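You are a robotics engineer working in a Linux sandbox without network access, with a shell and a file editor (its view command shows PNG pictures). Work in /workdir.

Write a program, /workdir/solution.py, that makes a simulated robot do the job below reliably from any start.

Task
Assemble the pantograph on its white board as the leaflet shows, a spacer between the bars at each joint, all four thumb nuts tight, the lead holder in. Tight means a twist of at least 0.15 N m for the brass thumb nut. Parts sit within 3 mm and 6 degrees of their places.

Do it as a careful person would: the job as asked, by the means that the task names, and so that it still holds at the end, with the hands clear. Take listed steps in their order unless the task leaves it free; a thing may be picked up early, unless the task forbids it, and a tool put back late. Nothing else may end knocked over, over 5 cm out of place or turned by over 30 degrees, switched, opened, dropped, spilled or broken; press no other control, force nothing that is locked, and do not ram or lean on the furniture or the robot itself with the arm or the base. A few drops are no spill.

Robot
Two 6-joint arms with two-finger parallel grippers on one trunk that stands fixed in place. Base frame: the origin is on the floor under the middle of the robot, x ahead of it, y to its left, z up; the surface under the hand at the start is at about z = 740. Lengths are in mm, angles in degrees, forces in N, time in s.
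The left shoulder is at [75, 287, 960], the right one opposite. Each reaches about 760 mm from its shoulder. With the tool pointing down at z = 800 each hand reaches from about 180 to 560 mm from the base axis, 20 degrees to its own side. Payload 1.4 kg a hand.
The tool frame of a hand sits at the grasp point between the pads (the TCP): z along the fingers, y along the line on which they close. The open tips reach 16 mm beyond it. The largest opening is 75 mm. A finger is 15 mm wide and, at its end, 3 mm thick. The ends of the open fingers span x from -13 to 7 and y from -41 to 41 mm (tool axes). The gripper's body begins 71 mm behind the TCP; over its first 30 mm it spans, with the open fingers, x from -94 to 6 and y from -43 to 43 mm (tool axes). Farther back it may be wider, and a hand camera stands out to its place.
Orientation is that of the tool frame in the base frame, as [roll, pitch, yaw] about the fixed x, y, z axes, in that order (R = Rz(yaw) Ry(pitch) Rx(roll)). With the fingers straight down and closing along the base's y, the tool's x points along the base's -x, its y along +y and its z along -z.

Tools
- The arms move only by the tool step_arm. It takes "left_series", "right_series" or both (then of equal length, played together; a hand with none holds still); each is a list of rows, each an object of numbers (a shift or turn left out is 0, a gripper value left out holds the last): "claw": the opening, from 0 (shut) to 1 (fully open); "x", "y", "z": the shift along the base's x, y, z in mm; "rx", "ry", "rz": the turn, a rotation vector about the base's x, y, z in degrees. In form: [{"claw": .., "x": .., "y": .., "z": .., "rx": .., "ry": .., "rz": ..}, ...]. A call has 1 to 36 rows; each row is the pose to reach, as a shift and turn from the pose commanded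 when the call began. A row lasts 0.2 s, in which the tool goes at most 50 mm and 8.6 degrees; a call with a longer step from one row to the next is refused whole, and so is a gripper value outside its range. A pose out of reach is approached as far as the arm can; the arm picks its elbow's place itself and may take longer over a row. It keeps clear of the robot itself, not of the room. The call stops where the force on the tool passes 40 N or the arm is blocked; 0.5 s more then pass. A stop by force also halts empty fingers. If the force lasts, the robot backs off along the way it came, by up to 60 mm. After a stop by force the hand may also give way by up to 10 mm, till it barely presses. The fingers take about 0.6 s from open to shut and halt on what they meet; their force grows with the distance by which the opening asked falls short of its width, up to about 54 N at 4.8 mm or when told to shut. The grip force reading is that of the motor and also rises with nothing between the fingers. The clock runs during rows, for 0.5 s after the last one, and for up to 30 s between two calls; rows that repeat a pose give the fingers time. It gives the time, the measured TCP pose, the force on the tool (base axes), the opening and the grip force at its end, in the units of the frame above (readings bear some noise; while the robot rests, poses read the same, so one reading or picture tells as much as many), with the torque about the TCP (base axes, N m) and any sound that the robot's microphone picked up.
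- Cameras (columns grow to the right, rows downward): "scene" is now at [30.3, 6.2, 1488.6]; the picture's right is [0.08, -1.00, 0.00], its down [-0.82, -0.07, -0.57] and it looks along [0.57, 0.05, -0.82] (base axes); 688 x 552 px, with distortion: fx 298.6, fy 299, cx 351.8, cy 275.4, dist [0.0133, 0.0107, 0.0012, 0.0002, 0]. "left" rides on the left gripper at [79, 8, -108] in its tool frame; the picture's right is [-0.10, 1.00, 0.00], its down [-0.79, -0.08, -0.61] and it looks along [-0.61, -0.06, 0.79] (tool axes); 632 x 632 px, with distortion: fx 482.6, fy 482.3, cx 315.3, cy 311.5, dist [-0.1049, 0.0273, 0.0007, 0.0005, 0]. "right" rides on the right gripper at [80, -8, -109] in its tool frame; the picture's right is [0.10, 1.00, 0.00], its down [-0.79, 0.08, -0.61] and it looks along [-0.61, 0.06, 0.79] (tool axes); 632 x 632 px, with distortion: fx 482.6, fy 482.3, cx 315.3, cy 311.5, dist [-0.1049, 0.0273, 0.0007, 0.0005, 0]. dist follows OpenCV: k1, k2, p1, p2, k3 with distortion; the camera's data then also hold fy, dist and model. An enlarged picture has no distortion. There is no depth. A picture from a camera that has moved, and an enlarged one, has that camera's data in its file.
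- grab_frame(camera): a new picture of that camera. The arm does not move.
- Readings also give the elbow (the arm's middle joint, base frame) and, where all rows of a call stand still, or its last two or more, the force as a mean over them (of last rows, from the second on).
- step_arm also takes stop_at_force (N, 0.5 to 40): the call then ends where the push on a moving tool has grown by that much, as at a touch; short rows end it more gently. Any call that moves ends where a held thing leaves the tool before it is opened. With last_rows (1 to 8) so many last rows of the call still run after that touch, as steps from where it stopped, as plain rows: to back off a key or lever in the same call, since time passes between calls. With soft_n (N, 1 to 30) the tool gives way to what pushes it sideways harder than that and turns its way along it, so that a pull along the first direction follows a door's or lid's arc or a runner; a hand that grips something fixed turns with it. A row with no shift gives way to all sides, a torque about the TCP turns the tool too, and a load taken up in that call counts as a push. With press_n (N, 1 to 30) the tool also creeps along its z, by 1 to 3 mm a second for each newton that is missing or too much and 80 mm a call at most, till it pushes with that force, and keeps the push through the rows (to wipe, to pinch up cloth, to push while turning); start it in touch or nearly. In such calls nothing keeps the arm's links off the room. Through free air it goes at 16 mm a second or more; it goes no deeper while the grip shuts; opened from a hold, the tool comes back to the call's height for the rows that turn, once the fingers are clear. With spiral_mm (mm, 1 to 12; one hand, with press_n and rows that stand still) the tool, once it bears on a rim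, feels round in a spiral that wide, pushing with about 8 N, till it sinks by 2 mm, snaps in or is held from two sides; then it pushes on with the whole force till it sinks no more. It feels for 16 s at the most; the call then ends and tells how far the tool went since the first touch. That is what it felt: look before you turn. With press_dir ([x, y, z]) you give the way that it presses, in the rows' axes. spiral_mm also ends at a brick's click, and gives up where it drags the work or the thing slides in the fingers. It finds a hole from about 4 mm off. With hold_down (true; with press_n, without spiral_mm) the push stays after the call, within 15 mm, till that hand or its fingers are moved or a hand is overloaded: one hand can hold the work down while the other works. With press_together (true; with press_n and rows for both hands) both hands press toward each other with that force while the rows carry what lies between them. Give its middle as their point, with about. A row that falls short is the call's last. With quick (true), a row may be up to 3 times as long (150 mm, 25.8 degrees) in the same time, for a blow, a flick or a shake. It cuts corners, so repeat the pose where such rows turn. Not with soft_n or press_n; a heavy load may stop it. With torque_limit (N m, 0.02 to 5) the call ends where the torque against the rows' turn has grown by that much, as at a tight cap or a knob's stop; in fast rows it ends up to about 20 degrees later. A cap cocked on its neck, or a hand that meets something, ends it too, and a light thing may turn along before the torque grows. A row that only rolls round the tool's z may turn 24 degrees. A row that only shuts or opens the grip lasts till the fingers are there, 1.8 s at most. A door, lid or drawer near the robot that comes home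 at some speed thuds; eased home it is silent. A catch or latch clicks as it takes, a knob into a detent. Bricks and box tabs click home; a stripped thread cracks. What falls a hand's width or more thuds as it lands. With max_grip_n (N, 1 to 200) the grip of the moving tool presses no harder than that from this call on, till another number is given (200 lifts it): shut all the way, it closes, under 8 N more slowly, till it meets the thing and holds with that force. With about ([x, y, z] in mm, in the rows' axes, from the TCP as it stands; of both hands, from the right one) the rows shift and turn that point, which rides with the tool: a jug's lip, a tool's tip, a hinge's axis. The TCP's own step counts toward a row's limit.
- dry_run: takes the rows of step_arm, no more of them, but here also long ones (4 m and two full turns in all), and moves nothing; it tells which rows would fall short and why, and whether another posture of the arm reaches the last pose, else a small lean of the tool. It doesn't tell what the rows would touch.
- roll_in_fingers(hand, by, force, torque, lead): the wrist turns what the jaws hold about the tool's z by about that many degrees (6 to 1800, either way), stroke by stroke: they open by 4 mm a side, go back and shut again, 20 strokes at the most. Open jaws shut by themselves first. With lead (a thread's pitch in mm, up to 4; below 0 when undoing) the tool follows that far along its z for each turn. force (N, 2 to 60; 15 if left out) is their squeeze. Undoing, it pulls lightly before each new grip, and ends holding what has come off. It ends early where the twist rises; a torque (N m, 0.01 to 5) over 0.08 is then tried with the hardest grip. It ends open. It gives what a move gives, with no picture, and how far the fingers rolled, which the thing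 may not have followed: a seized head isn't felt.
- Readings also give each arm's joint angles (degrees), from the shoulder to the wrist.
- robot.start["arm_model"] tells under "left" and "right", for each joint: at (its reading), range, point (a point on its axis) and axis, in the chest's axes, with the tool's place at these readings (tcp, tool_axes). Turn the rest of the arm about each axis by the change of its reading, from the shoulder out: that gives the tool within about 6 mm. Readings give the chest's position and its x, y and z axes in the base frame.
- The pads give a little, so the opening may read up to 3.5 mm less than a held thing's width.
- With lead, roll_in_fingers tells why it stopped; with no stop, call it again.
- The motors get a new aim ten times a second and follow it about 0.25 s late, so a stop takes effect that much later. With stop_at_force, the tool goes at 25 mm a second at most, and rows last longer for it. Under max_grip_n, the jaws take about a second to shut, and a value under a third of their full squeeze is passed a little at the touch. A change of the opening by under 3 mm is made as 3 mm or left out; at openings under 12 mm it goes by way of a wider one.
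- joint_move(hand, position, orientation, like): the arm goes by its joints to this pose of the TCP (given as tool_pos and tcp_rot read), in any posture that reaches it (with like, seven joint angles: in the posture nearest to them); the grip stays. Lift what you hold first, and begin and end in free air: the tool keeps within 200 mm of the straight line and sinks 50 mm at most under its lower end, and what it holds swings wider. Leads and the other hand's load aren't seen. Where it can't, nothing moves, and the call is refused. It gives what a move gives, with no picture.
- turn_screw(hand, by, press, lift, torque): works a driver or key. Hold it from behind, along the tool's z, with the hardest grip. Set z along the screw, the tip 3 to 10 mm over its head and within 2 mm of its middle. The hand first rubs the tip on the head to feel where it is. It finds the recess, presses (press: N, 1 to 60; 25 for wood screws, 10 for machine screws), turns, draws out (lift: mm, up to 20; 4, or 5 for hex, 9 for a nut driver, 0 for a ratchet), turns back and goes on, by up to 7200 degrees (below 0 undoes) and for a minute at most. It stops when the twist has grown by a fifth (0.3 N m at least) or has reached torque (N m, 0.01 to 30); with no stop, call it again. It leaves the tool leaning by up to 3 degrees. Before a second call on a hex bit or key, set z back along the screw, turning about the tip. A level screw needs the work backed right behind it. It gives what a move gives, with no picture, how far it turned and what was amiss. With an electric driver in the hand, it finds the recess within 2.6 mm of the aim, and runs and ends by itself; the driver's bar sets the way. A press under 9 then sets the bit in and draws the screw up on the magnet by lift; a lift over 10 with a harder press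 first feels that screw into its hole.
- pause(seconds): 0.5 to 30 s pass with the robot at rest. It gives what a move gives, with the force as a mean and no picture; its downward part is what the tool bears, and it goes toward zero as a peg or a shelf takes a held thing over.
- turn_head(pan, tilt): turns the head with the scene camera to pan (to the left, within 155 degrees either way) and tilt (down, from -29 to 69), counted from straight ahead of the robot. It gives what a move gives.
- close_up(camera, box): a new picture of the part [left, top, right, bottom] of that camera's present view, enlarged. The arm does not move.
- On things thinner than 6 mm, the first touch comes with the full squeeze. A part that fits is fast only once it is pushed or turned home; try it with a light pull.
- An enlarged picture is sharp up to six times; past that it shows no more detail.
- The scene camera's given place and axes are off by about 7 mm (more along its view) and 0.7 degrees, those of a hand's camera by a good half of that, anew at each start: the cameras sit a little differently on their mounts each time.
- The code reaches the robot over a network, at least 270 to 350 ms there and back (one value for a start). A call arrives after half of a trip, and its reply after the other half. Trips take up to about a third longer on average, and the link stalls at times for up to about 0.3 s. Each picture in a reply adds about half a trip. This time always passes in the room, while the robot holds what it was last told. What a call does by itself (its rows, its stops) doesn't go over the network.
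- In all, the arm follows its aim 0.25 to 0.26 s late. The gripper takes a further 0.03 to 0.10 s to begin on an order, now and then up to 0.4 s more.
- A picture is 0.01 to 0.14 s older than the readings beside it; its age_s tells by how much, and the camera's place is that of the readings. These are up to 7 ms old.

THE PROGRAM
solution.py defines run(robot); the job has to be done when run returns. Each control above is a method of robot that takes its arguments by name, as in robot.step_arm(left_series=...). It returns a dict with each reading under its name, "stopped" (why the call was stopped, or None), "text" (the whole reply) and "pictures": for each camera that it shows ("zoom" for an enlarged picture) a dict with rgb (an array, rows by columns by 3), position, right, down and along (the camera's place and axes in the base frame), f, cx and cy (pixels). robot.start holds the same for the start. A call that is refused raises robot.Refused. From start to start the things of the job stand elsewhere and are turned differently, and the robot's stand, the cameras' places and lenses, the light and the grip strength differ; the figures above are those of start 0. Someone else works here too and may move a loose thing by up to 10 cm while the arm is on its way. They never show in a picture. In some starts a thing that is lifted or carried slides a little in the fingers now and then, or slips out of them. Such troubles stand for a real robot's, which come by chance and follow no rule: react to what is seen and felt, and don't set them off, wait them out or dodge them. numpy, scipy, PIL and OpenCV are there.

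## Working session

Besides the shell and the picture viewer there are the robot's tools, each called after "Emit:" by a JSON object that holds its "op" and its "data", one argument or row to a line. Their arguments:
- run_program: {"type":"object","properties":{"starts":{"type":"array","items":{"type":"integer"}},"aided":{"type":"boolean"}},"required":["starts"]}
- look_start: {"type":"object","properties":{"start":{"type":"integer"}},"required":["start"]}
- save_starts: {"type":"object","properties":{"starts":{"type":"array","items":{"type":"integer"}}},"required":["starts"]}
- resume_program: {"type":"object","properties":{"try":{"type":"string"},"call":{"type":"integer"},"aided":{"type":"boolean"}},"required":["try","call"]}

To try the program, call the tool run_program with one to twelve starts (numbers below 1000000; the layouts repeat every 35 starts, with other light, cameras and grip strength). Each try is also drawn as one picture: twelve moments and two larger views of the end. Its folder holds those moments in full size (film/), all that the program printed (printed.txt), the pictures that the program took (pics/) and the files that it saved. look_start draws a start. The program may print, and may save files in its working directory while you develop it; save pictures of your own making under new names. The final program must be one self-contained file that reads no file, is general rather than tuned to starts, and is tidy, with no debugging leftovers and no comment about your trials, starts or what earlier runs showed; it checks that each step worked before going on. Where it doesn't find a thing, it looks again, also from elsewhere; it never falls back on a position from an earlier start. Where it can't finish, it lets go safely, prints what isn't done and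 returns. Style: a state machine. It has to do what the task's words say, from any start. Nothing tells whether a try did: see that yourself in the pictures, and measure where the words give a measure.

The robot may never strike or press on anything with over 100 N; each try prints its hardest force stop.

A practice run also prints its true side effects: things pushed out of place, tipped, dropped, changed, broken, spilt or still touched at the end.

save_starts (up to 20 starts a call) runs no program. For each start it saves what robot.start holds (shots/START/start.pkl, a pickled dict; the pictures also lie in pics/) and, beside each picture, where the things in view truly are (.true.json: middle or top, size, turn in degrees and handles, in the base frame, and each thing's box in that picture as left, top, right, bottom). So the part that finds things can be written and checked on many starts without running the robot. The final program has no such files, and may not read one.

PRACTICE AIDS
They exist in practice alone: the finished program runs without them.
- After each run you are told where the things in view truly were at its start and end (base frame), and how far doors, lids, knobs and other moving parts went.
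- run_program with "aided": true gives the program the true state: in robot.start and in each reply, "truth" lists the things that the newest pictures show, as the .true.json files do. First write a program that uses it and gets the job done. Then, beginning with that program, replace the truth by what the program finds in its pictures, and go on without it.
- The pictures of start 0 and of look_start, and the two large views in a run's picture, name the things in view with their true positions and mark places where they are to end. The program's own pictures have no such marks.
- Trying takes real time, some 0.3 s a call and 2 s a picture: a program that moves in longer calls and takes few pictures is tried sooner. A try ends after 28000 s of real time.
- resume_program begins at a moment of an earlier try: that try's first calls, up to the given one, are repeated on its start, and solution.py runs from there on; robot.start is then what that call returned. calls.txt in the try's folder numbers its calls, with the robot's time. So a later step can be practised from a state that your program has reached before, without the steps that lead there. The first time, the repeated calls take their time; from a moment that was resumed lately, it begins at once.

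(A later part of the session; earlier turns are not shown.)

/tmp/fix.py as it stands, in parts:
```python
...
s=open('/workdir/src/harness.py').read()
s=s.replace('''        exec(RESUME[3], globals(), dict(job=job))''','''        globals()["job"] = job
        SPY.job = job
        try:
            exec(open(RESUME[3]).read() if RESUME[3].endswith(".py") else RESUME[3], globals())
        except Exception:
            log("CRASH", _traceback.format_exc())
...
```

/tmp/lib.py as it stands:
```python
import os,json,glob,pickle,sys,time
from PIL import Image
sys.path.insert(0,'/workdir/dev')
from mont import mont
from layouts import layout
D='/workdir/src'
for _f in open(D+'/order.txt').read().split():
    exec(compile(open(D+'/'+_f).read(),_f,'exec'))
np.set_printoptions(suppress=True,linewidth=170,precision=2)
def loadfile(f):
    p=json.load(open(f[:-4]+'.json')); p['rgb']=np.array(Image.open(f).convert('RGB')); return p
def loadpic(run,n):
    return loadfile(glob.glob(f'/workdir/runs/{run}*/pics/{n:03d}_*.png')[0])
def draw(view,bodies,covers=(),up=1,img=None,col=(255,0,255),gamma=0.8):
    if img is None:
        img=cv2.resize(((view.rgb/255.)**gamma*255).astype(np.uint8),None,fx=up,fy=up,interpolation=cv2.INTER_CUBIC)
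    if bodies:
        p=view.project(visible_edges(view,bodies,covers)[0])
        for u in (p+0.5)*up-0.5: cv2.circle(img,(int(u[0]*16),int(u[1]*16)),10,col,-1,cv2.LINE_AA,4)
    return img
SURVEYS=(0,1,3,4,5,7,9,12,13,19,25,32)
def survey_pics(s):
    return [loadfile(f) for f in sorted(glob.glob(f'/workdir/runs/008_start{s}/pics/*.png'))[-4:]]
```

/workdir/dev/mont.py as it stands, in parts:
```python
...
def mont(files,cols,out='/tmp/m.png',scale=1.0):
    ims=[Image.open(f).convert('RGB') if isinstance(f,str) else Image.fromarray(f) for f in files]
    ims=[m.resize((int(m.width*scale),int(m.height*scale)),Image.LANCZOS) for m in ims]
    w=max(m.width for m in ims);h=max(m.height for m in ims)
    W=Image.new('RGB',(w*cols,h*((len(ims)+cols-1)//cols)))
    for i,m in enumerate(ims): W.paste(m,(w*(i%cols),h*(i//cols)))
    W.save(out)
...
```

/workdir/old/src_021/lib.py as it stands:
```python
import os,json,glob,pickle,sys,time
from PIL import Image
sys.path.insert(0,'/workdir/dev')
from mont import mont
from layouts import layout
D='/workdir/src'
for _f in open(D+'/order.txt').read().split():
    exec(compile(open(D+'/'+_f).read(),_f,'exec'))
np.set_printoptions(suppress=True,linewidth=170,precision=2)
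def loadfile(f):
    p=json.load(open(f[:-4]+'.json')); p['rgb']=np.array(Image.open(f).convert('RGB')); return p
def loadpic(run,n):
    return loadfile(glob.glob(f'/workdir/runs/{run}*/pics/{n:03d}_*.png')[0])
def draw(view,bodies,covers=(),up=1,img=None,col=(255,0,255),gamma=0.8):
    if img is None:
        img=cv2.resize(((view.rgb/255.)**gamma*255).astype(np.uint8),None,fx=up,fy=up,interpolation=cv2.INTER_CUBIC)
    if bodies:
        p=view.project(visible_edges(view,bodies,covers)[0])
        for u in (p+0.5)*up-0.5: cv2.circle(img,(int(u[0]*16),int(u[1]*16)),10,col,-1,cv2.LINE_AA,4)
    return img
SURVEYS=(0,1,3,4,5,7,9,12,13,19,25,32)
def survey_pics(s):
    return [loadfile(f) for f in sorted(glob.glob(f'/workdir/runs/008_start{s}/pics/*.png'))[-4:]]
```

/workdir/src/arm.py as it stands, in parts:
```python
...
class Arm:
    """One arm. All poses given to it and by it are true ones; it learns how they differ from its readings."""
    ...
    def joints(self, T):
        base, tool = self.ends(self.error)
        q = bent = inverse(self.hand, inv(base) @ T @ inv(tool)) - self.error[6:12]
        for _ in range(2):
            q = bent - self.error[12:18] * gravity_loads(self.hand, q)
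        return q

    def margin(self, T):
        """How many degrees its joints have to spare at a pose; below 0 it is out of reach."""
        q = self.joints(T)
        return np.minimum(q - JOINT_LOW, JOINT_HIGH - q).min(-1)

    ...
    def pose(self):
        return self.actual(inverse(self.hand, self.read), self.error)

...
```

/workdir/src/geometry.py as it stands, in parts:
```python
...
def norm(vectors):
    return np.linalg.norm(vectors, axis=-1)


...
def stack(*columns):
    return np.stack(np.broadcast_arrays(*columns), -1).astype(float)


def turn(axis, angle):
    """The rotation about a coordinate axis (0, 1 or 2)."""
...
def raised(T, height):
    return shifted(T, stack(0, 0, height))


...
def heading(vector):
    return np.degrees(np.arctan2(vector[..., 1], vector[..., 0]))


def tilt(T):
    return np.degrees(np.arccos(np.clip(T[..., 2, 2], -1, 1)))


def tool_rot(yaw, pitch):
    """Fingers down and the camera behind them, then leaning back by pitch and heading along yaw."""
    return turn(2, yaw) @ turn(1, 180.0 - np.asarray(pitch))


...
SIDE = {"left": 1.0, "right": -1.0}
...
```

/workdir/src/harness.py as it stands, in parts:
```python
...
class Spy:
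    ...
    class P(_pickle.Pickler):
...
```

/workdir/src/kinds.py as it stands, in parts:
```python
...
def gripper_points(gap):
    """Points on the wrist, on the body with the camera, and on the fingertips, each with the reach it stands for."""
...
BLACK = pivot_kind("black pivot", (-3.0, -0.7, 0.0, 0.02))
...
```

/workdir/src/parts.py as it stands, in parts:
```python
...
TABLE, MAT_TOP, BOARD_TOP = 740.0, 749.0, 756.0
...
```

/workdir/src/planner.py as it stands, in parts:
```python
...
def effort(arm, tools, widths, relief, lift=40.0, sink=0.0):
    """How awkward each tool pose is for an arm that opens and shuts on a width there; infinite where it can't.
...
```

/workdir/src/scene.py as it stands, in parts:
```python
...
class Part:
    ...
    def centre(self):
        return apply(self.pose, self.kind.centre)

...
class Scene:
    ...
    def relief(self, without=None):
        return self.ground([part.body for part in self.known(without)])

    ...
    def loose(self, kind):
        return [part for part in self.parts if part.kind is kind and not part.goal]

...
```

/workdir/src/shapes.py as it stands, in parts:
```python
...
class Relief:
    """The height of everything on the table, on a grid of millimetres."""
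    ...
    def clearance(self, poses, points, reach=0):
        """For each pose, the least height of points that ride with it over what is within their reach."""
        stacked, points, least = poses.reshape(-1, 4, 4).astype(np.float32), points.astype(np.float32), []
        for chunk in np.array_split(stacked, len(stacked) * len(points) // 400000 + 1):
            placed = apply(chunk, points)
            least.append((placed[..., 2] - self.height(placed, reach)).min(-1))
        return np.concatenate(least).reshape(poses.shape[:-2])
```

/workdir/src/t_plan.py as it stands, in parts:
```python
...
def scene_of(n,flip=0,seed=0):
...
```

```bash
cd /workdir/src; cat > t_far.py <<'EOF'
from t_plan import *
arms=[Arm(R,h) for h in SIDE]; arm=arms[1]
rel=Relief([],TABLE)
tools=np.array([g.tool for g in BLACK.grasps]); w=[g.width for g in BLACK.grasps]
print('max reach by pitch for fingertip 3 mm over the table')
for pitch in (35,40,44,48,50,52,55):
  for yaw in (0,20,40):
    d=np.arange(600,720.); Rm=tool_rot(yaw,pitch)
    T=pose(Rm,stack(60+d,-300,TABLE+8)-Rm@[0.5,0,11])
    out=[d[arm.margin(T)>m].max(initial=0) for m in (3,0,-5)]
    print(pitch,yaw,out,'room',[round(float(rel.clearance(T[:1],p,r)[0]),1) for p,r in gripper_points(32)],arm.joints(T[int(max(out[0],600))-600]).round(0))
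for d in (620,630,640,650,660,670):
    row=''
    for yaw in range(0,360,10):
        Rm=turn(2,yaw)@turn(1,90); P=pose(Rm,stack(60+d,-300,750)-Rm@[0,0,23.5])
        e=effort(arm,P@tools,w,rel)
        row+='.' if np.isinf(e.min()) else {6:'s',20:'b',47:'e'}[int(w[e.argmin()])]
    print(d,row)
EOF
python3 t_far.py; python3 -c "
import pickle;s=pickle.load(open('/workdir/shots/0/start.pkl','rb'));print(s['arm_model']['right'])"
```

```text
max reach by pitch for fingertip 3 mm over the table
35 0 [np.float64(640.0), np.float64(642.0), np.float64(643.0)] room [100.7, 22.6, 1.0] [ 0. 82. 27. 36. 90.  0.]
35 20 [np.float64(634.0), np.float64(635.0), np.float64(636.0)] room [100.7, 22.6, 1.0] [ -2.  83.  25.  39.  77. -19.]
35 40 [np.float64(614.0), np.float64(615.0), np.float64(616.0)] room [100.7, 22.6, 1.0] [ -4.  82.  26.  46.  66. -39.]
40 0 [np.float64(660.0), np.float64(662.0), np.float64(663.0)] room [96.2, 21.1, 1.0] [ 0. 83. 27. 30. 90.  0.]
40 20 [np.float64(653.0), np.float64(654.0), np.float64(655.0)] room [96.2, 21.1, 1.0] [ -3.  84.  25.  33.  76. -18.]
40 40 [np.float64(629.0), np.float64(631.0), np.float64(632.0)] room [96.2, 21.1, 1.0] [ -5.  83.  27.  40.  63. -38.]
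44 0 [np.float64(676.0), np.float64(677.0), np.float64(678.0)] room [92.2, 19.8, 0.9] [ 0. 85. 25. 26. 90.  0.]
44 20 [np.float64(667.0), np.float64(668.0), np.float64(669.0)] room [92.2, 19.8, 0.9] [ -3.  84.  26.  28.  74. -17.]
44 40 [np.float64(641.0), np.float64(642.0), np.float64(644.0)] room [92.2, 19.8, 0.9] [ -6.  84.  26.  36.  60. -37.]
48 0 [np.float64(690.0), np.float64(691.0), np.float64(692.0)] room [87.7, 17.9, 0.9] [ 0. 86. 26. 20. 90.  0.]
48 20 [np.float64(681.0), np.float64(682.0), np.float64(683.0)] room [87.7, 17.9, 0.9] [ -3.  86.  25.  23.  73. -16.]
48 40 [np.float64(652.0), np.float64(653.0), np.float64(655.0)] room [87.7, 17.9, 0.9] [ -7.  85.  27.  32.  57. -35.]
50 0 [np.float64(697.0), np.float64(698.0), np.float64(699.0)] room [85.3, 13.0, 1.0] [ 0. 87. 25. 18. 90.  0.]
50 20 [np.float64(687.0), np.float64(688.0), np.float64(689.0)] room [85.3, 13.0, 1.0] [ -4.  86.  26.  20.  72. -16.]
50 40 [np.float64(658.0), np.float64(659.0), np.float64(660.0)] room [85.3, 13.0, 1.0] [ -7.  86.  25.  30.  56. -35.]
52 0 [np.float64(703.0), np.float64(704.0), np.float64(706.0)] room [82.8, 8.0, 1.0] [ 0. 87. 26. 15. 90.  0.]
52 20 [np.float64(693.0), np.float64(694.0), np.float64(696.0)] room [82.8, 8.0, 1.0] [ -4.  87.  26.  18.  72. -15.]
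52 40 [np.float64(663.0), np.float64(664.0), np.float64(665.0)] room [82.8, 8.0, 1.0] [ -7.  86.  26.  27.  55. -34.]
55 0 [np.float64(712.0), np.float64(714.0), np.float64(715.0)] room [79.0, -0.6, 1.0] [ 0. 88. 27. 11. 90.  0.]
55 20 [np.float64(702.0), np.float64(703.0), np.float64(704.0)] room [79.0, -0.6, 1.0] [ -4.  88.  26.  14.  71. -14.]
55 40 [np.float64(670.0), np.float64(672.0), np.float64(673.0)] room [79.0, -0.6, 1.0] [ -8.  87.  27.  23.  53. -32.]
620 bbbbbeeeeeeeeessssssssseeeeeeeeebbbb
630 bbbbbeeeeeeeeessssssssseeeeeeeeebbbb
640 bbbbbeeeeeeeeessssssssseeeeeeeeebbbb
650 bbbbbeeeeeeeeessssssssseeeeeeeeebbbb
660 bbbb..eeeeeee.sssssssss.eeeeeee..bbb
670 bbbb...eeeee...sssssss...eeeee...bbb
{'at': [17.58, 15.38, 0.0, 89.44, 75.5, 89.79, 17.38], 'range': [[-148.0, 173.0], [-88.0, 118.0], [0.0, 0.0], [2.0, 175.0], [-88.0, 88.0], [2.0, 178.0], [-118.0, 118.0]], 'point': [[60.0, -300.0, -40.9], [79.1, -293.9, 0.0], [79.1, -293.9, 0.0], [145.8, -272.8, 254.5], [386.2, -196.6, 249.9], [423.5, -184.9, 175.7], [385.6, -196.7, 140.6]], 'axis': [[0.0, 0.0, 1.0], [-0.302, 0.9533, 0.0], [0.0, 0.0, 0.0], [-0.302, 0.9533, 0.0], [-0.302, 0.9533, 0.0], [-0.9533, -0.302, 0.0057], [-0.0065, 0.0018, -1.0]], 'slides': [False, False, False, False, False, False, False], 'tcp': [340.8, -196.6, 9.9], 'tool_axes': [[-1.0, -0.0034, 0.0065], [-0.0033, 1.0, 0.0018], [-0.0065, 0.0018, -1.0]]}
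```

```bash
cd /workdir/src; cat > t_far.py <<'EOF'
from t_plan import *
arms=[Arm(R,h) for h in SIDE]
tools=np.array([g.tool for g in BLACK.grasps]); w=np.array([g.width for g in BLACK.grasps])
ims=[]
for n,at in ((25,(694,-98)),(27,(690,-175)),(27,(685,-121)),(13,(667,-5)),(9,(720,-226)),(14,(686,-165)),(14,(689,-250)),(18,(682,-164))):
    sc=scene_of(n); p=min([p for p in sc.loose(BLACK) if p.pose is not None],key=lambda p:norm(p.centre[:2]-at))
    rel=sc.relief(p); print(n,p.centre,tilt(p.pose),heading(p.pose[:3,2]),'board',sc.board[:2,3])
    for arm in arms:
        T=p.pose@tools; e=effort(arm,T,w,rel); lean=180-tilt(T)
        ok=(arm.margin(T)>3)&(lean<58)&(np.abs(T[:,2,1])<.62)
        print('  ',arm.hand,'best',e.min(),'reachable',ok.sum(),'lift',(ok&(arm.margin(raised(T,40))>0)).sum())
        rows=[]
        for k in np.flatnonzero(ok):
            rooms=[rel.clearance(T[k:k+1],pt,r)[0] for pt,r in gripper_points(w[k]+12)]
            rows.append((min(rooms[1]-2.5,rooms[2]),w[k],lean[k],arm.margin(raised(T[k],40)),*rooms))
        for r in sorted(rows)[::-1][:2]: print('      ',np.array(r))
    h=sc.relief().levels[0][350:950,350:1150]
    im=cv2.applyColorMap(np.clip((h-738)*5,0,255).astype(np.uint8),cv2.COLORMAP_JET)[::-1,::-1,::-1].copy()
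    cv2.circle(im,(int(799-(p.centre[1]+500)),int(599-(p.centre[0]-250))),30,(255,255,255),2); cv2.putText(im,str(n),(10,40),0,1.3,(255,255,255),2); ims.append(im)
mont(ims,4,scale=0.6)
EOF
python3 t_far.py
```

```text
25 [ 695.41 -106.14  750.02] 89.92443738221212 78.73794971443607 board [529.05  39.85]
   left best inf reachable 0 lift 0
   right best inf reachable 0 lift 0
27 [ 694.68 -161.27  750.  ] 90.0 -108.81496206835729 board [480.  96.]
   left best inf reachable 0 lift 0
   right best inf reachable 15 lift 14
       [-12.57  47.    40.    -1.83  42.72   3.1  -12.57]
       [-12.87  47.    44.    18.73  38.66   1.85 -12.87]
27 [ 690.66 -134.35  750.  ] 90.0 112.9731380000754 board [480.  96.]
   left best inf reachable 0 lift 0
   right best inf reachable 3 lift 3
       [-14.81  47.    40.    13.86  60.5    3.1  -14.81]
       [-14.97  47.    44.    27.64  55.35   1.85 -14.97]
13 [673.4  -23.12 752.67] 67.12765646357143 108.41333654598374 board [571.24 139.54]
   left best inf reachable 12 lift 12
       [-3.25  6.   37.46  4.94 67.56 13.92 -3.25]
       [-3.95  6.   39.77  8.46 71.83 13.41 -3.95]
   right best inf reachable 9 lift 9
       [-3.16  6.   37.39  3.3  71.17 14.74 -3.16]
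       [-3.66  6.   38.34  5.87 65.2  14.01 -3.66]
9 [ 699.91 -228.23  754.44] 27.922903829396127 0.12921289616641476 board [554.12  -8.73]
   left best inf reachable 0 lift 0
   right best 1.0871677175547094 reachable 3 lift 3
       [30.47  6.   51.04 28.   91.8  32.97 31.79]
       [22.58  6.   53.54 29.18 38.33 25.08 30.8 ]
14 [ 695.31 -176.12  750.  ] 90.0 129.94080006033238 board [469. 150.]
   left best inf reachable 0 lift 0
   right best inf reachable 15 lift 15
       [-24.89   6.    37.16   9.47  24.77 -22.39  -4.69]
       [-43.08   6.    45.71   9.24  -0.1  -40.58  -9.09]
14 [ 681.94 -237.34  750.  ] 90.0 -60.846005199919894 board [469. 150.]
   left best inf reachable 0 lift 0
   right best 0.7070460747583786 reachable 7 lift 7
       [ 2.96 47.   40.   21.61 89.22 14.1   2.96]
       [ 2.94 47.   48.   40.28 80.7  11.54  2.94]
18 [ 693.69 -172.57  752.59] 90.0 143.7500769183262 board [526.  50.]
   left best inf reachable 0 lift 0
   right best 1.8291166922602313 reachable 8 lift 8
       [ 4.01  6.   48.    7.68 76.29  6.51  5.53]
       [ 2.27  6.   33.93 23.27 67.29 13.48  2.27]
```

View /tmp/m.png

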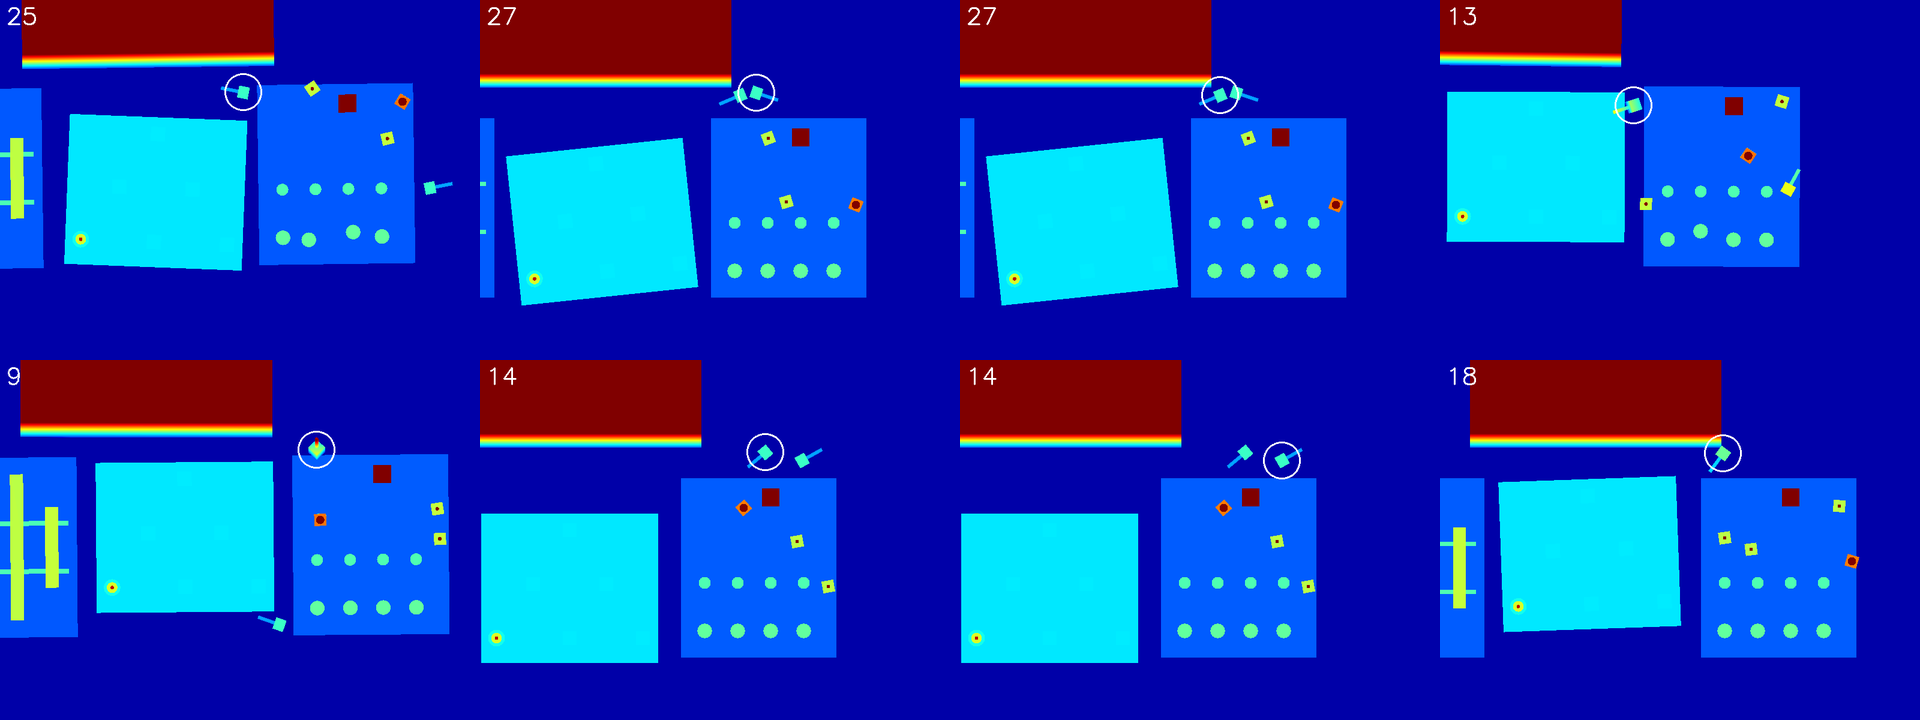

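```bash
cd /workdir; wc -l src/*.py; cat src/job.py
```

```text
   190 src/arm.py
    12 src/build.py
   191 src/camera.py
   164 src/geometry.py
   140 src/harness.py
   282 src/job.py
   191 src/kinds.py
    41 src/lib.py
    13 src/ovs.py
    94 src/parts.py
   120 src/planner.py
   291 src/scene.py
   168 src/shapes.py
    92 src/sight.py
    17 src/t_board.py
    20 src/t_far.py
    18 src/t_load.py
    13 src/t_mount.py
    63 src/t_plan.py
    34 src/t_survey.py
    16 src/t_view.py
  2170 total
# ---------------------------------------------------------------- the job

class State(Enum):
    SURVEY = auto()
    CALIBRATE = auto()
    CHOOSE = auto()
    SEEK = auto()
    FETCH = auto()
    LAY_DOWN = auto()
    INSERT = auto()
    CHECK = auto()
    TIGHTEN = auto()
    RECOVER = auto()
    FINISH = auto()
    DONE = auto()


class Job:
    """The state machine. Each state is the method of its name, which returns the next state."""

    PATIENCE = 14
    NUDGES = ((0, 0), (0, 0), (1.2, 0), (-1.2, 0), (0, 1), (0, -1), (2.3, 0), (-2.3, 0), (1.2, 1), (-1.2, -1), (1.2, -1), (-1.2, 1))

    def __init__(self, robot):
        self.robot, self.scene, self.arms = robot, Scene(robot), [Arm(robot, hand) for hand in SIDE]
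        self.state, self.arm, self.troubles = State.SURVEY, self.arms[0], 0
        self.route = self.grasp = self.origin = self.destination = None

    def run(self):
        while self.state is not State.DONE:
            checkpoint(self)  # DEV
            try:
                self.state = getattr(self, self.state.name.lower())()
            except (Trouble, self.robot.Refused) as trouble:
                print(f"{self.state.name.lower()}: {trouble}")
                log("TROUBLE", self.state.name, trouble)  # DEV
                self.troubles += 1
                self.state = State.RECOVER if self.troubles < self.PATIENCE + 3 else State.DONE
        for goal in self.open_goals():
            print(f"not done: {goal.name}")

    def open_goals(self):
        done = [part.goal for part in self.scene.parts if part.kind is not NUT or part.tight]
        return [goal for goal in GOALS if goal not in done]

    def use(self, arm):
        """Makes room for an arm, or for the head's view."""
        for other in self.arms:
            if other is not arm:
                other.park(self.scene.skyline())
        self.arm = arm or self.arm

    def clear(self):
        """Lifts the hand in use over everything."""
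        self.arm.travel(self.arm.target, self.scene.skyline())

    def let_go(self):
        self.arm.load = None
        self.arm.grip(self.grasp.width + PLAY)

    # The states.

    def survey(self):
        self.use(None)
        if self.scene.board is None:
            self.robot.turn_head(pan=(0, 8, -8)[self.troubles % 3], tilt=(56, 50)[self.troubles % 2])
        self.scene.survey()
        return State.CHOOSE if all(arm.samples for arm in self.arms) else State.CALIBRATE

    def calibrate(self):
        for arm in self.arms:
            self.use(arm)
            calibrate(self.scene, arm)
        self.use(None)
        if norm(difference(self.scene.find_board(self.scene.overview()), self.scene.board)) > 2:
            self.arm.samples = []
            raise Trouble("the board has been moved")
        return State.CHOOSE

    def choose(self):
        goal = next(iter(self.open_goals()), None)
        if goal is None:
            return State.FINISH
        if any(part.goal is goal for part in self.scene.parts):
            return State.TIGHTEN
        parts = self.scene.loose(goal.kind)
        routes = [Route(self.scene, self.arms, part, goal) for part in parts if part.pose is not None]
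        for self.route in sorted(routes, key=lambda route: route.pick(search=False)[0] + route.part.failures):
            if np.isfinite(self.route.pick()[0]):
                return State.FETCH
        if len(routes) < len(parts):
            return State.SEEK
        raise Trouble(f"there is no way to take a {goal.kind.name} to its place")

    def seek(self):
        """Looks over the table from the hands for parts that the head does not see."""
        scene, kind = self.scene, self.open_goals()[0].kind
        middle, missing = np.mean([T[:3, 3] for T in scene.mats.values()], 0), len(scene.missing())
        for y, x in itertools.product((-300, -120, -470, 60, 240, 420), (90, -70)):
            point = middle + [x, y, 0]
            arm = min(self.arms, key=lambda arm: norm(point - ARM_BASE[arm.hand]))
            bearing, steps = arm.bearing(point) + 25 * (self.troubles % 3 - 1), np.arange(20)
            trials = flat(*point, bearing) @ pose(tool_rot(0, 2.0 * steps), stack(-50 - 8 * steps, 0, 130))
            self.use(arm)
            arm.travel(trials[(arm.margin(trials) > 5).argmax()], scene.skyline(), FULL_OPENING)
            view = arm.look()
            scene.note_grey(arm.hand, view)
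            scene.discover([view], arm.hand, kind)
            overlay(view, scene.bodies())  # DEV
            if len(scene.missing()) < missing:
                return State.CHOOSE
        raise Trouble(f"a {kind.name} is not to be found")

    def fetch(self):
        scene, route, part = self.scene, self.route, self.route.part
        cost, arm, self.grasp = route.pick()
        log("FETCH", route.goal.name, arm.hand, "cost", cost, "at", part.centre, "lean", 180 - tilt(part.pose @ self.grasp.tool), "width", self.grasp.width)  # DEV
        if np.isinf(cost):
            return State.CHOOSE
        self.use(arm)
        arm.travel(part.pose @ self.grasp.tool, scene.skyline(), self.grasp.width + PLAY)
        seen = sight_loose(scene, arm, part)
        if seen is None or (norm(difference(seen, part.pose).reshape(2, 3)) > [7, 12]).any():
            return self.lost(part, seen)
        tool = seen @ self.grasp.tool
        arm.move(raised(tool, arm.target[2, 3] - tool[2, 3]))
        arm.settle(tool, 1.3)
        if route.relief.clearance(part.pose @ self.grasp.tool, *gripper_points(self.grasp.width)[2]) < 2.0 and part.kind.size[2] < 5:
            arm.lift(-3.5, 10.0)
            arm.lift(arm.pose[2, 3] - arm.target[2, 3] + 1.0)
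        self.origin = arm.target
        arm.grip(0.0)
        log("gripped", arm.gap, difference(arm.pose, tool))  # DEV
        if not max(self.grasp.width - 4.5, 1.5) < arm.gap < self.grasp.width + 3.5:
            part.failures += 1
            self.let_go()
            raise Trouble(f"the fingers missed the {part.kind.name}")
        arm.load, part.pose = Body(part.kind.shape, inv(shifted(tool, (arm.pose - tool)[:3, 3] @ (IDENTITY - np.outer(tool[:3, 1], tool[:3, 1])))) @ seen), None
        self.clear()
        sight_load(arm, part.kind)
        self.destination, is_goal = route.place(arm, self.grasp.width)
        return State.INSERT if is_goal else State.LAY_DOWN

    def lost(self, part, seen):
        """Deals with a part that is not as it was thought to lie."""
        scene, arm = self.scene, self.arm
        part.failures += 1
        scene.doubted.append(part.body)
        part.pose = seen
        if seen is None:
            arm.travel(raised(arm.target, 60), scene.skyline(), FULL_OPENING)
            scene.discover([arm.look()], arm.hand, part.kind)
        if part.pose is None or part.failures > 3:
            raise Trouble(f"the {part.kind.name} is not where it was")
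        return State.CHOOSE

    def lay_down(self):
        arm, part = self.arm, self.route.part
        log("LAY", apply(self.destination, part.kind.centre), tilt(self.destination), heading(self.destination[:3, 0]))  # DEV
        arm.travel(self.destination @ inv(arm.load.pose), self.scene.skyline())
        sight_load(arm, part.kind)
        tool = self.destination @ inv(arm.load.pose)
        arm.move(raised(tool, arm.target[2, 3] - tool[2, 3]))
        arm.move(raised(tool, 6.0))
        arm.lift(-9.0, 15.0)
        arm.lift(max(arm.pose[2, 3] - arm.target[2, 3], 0.0))
        self.let_go()
        part.pose = self.destination
        self.clear()
        return State.FETCH

    def insert(self):
        """Lowers the part onto its seat in steps; where it meets something, it backs off, looks and tries beside."""
        scene, arm, goal = self.scene, self.arm, self.route.goal
        place = raised(inv(scene.board) @ self.destination, -goal.drop)
        ends = stack([-1, 1], 0, 0) * (goal.kind.reach[0] - 12)
        log("INSERT", goal.name, "lean", 180 - tilt(self.destination @ inv(arm.load.pose)))  # DEV
        arm.travel(raised(self.destination, goal.depth - goal.drop) @ inv(arm.load.pose), scene.skyline())
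        height = goal.depth + 3.0
        if arm.carried.pose[2, 3] > self.destination[2, 3] + goal.depth + 25:
            arm.move(raised(sight_seat(scene, arm, goal.kind, place), height + 5) @ inv(arm.load.pose))
        for nudge in self.NUDGES:
            seat = sight_seat(scene, arm, goal.kind, place)
            tool = shifted(seat, turn(2, arm.bearing(seat[:3, 3])) @ [*nudge, height]) @ inv(arm.load.pose)
            arm.settle(tool, 0.55, apply(arm.load.pose, ends))
            while height > goal.drop:
                lower = max(min(height, goal.depth) - 6.5, goal.drop)
                press = 3.0 if lower == goal.drop else 0.0
                arm.lift(lower - press - height, 15.0)
                if goal.kind.long:
                    sight_load(arm, goal.kind)
                over = (apply(arm.carried.pose, ends) - apply(seat, ends))[:, 2].max() - lower
                log("  step", nudge, lower, "over", over, "off", difference(arm.carried.pose, seat), status(arm))  # DEV
                if over > 2.6:
                    arm.lift(height - lower + press)
                    break
                height = lower
            else:
                arm.lift(max(arm.pose[2, 3] - arm.target[2, 3], 0.0))
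                self.let_go()
                self.route.part.pose, self.route.part.goal = raised(scene.board @ goal.seat, goal.drop * (goal.kind is NUT)), goal
                self.clear()
                return State.CHECK
        self.route.part.failures += 1
        raise Trouble(f"the {goal.kind.name} does not go in")

    def check(self):
        """Makes sure that the part just let go sits in its place."""
        scene, arm, part = self.scene, self.arm, self.route.part
        for attempt in range(2):
            if attempt:
                arm.travel(raised(arm.target, 30), scene.skyline(), FULL_OPENING)
            board = sight_board(scene, arm)[0] if attempt else scene.board
            seen = sight_mounted(scene, arm, part)
            seen = None if seen is None else scene.board @ inv(board) @ seen
            if seen is not None and part.fits(seen):
                self.troubles = 0
                return State.CHOOSE
        part.goal, part.pose = None, seen
        part.failures += 1
        raise Trouble(f"the {part.kind.name} does not sit in its place")

    def tighten(self):
        """Runs a nut down stroke by stroke till it binds, then twists it slowly till it holds twice."""
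        scene, nut = self.scene, next(part for part in self.scene.parts if part.kind is NUT and part.goal and not part.tight)
        arm, stroke = plan_strokes(scene, self.arms, nut, self.arm)
        log("TIGHTEN", nut.goal.name, arm.hand, len(stroke), 180 - tilt(stroke[0]))  # DEV
        self.use(arm)
        arm.travel(nut.pose @ stroke[len(stroke) // 2], scene.skyline(), NUT_WIDTH + PLAY)
        seat = sight_board(scene, arm)[0] @ nut.goal.seat
        height, at, held = np.clip(nut.pose[2, 3] - seat[2, 3], 0, nut.goal.drop), len(stroke) // 2, 0
        arm.move(raised(seat, height) @ stroke[at])
        binding, turned = False, 0.0
        while held < 2:
            begin = max(len(stroke) // 2 - 6, 0) if binding else 0
            back = np.linspace(at, begin, abs(at - begin) // 4 + 2).round().astype(int)
            arm.play(raised(seat, height) @ stroke[[*back, begin]], quick=True)
            arm.grip(0.0)
            if abs(arm.gap - NUT_WIDTH + 1.5) > 3:
                raise Trouble("the fingers missed the nut")
            rows = stroke[begin:begin + 13] if binding else stroke[begin::2]
            rows = np.stack([rows, flat(0, 0, 0, -2.0) @ rows], 1).reshape(-1, 4, 4)[:-1] if binding else rows
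            start = arm.pose
            stopped = arm.play(raised(seat, height - (2.5 if binding else 1.0)) @ rows, torque_limit=0.18 if binding else 0.1)
            angle = -(heading((arm.pose @ inv(start))[:3, 0]) - 20) % 360 - 20
            log("  stroke", angle, stopped, "height", height, status(arm))  # DEV
            arm.grip(NUT_WIDTH + PLAY - 2)
            at, turned = int(np.clip(begin + angle / 4, 0, len(stroke) - 1)), turned + angle
            height, held = max(height - angle / 360, 0.0), held + 1 if stopped and binding and (angle < 14 or not held) else 0
            nut.pose, binding = raised(scene.board @ nut.goal.seat, height), stopped
            if turned > 9 * 360:
                raise Trouble("the nut turns without binding")
        nut.pose = scene.board @ nut.goal.seat
        self.clear()
        seen = sight_mounted(scene, arm, nut)
        if seen is None or not nut.fits(seen):
            raise Trouble("the nut binds above its seat")
        nut.tight, self.troubles = True, 0
        return State.CHOOSE

    def recover(self):
        """Frees the hand, putting back what it still holds, and then looks at the scene anew."""
        arm = self.arm
        if arm.load and arm.gap > 1.5:
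            self.clear()
            arm.travel(self.origin, self.scene.skyline())
            arm.move(self.origin, 40.0)
        if arm.load:
            self.let_go()
        elif arm.gap < NUT_WIDTH + 3 and not arm.parked:
            arm.grip(arm.gap + PLAY)
        return State.SURVEY if self.troubles < self.PATIENCE else State.FINISH

    def finish(self):
        self.use(None)
        return State.DONE


def run(robot):
    robot = spy(robot)  # DEV
    return resume(robot).run()  # DEV
    Job(robot).run()
```

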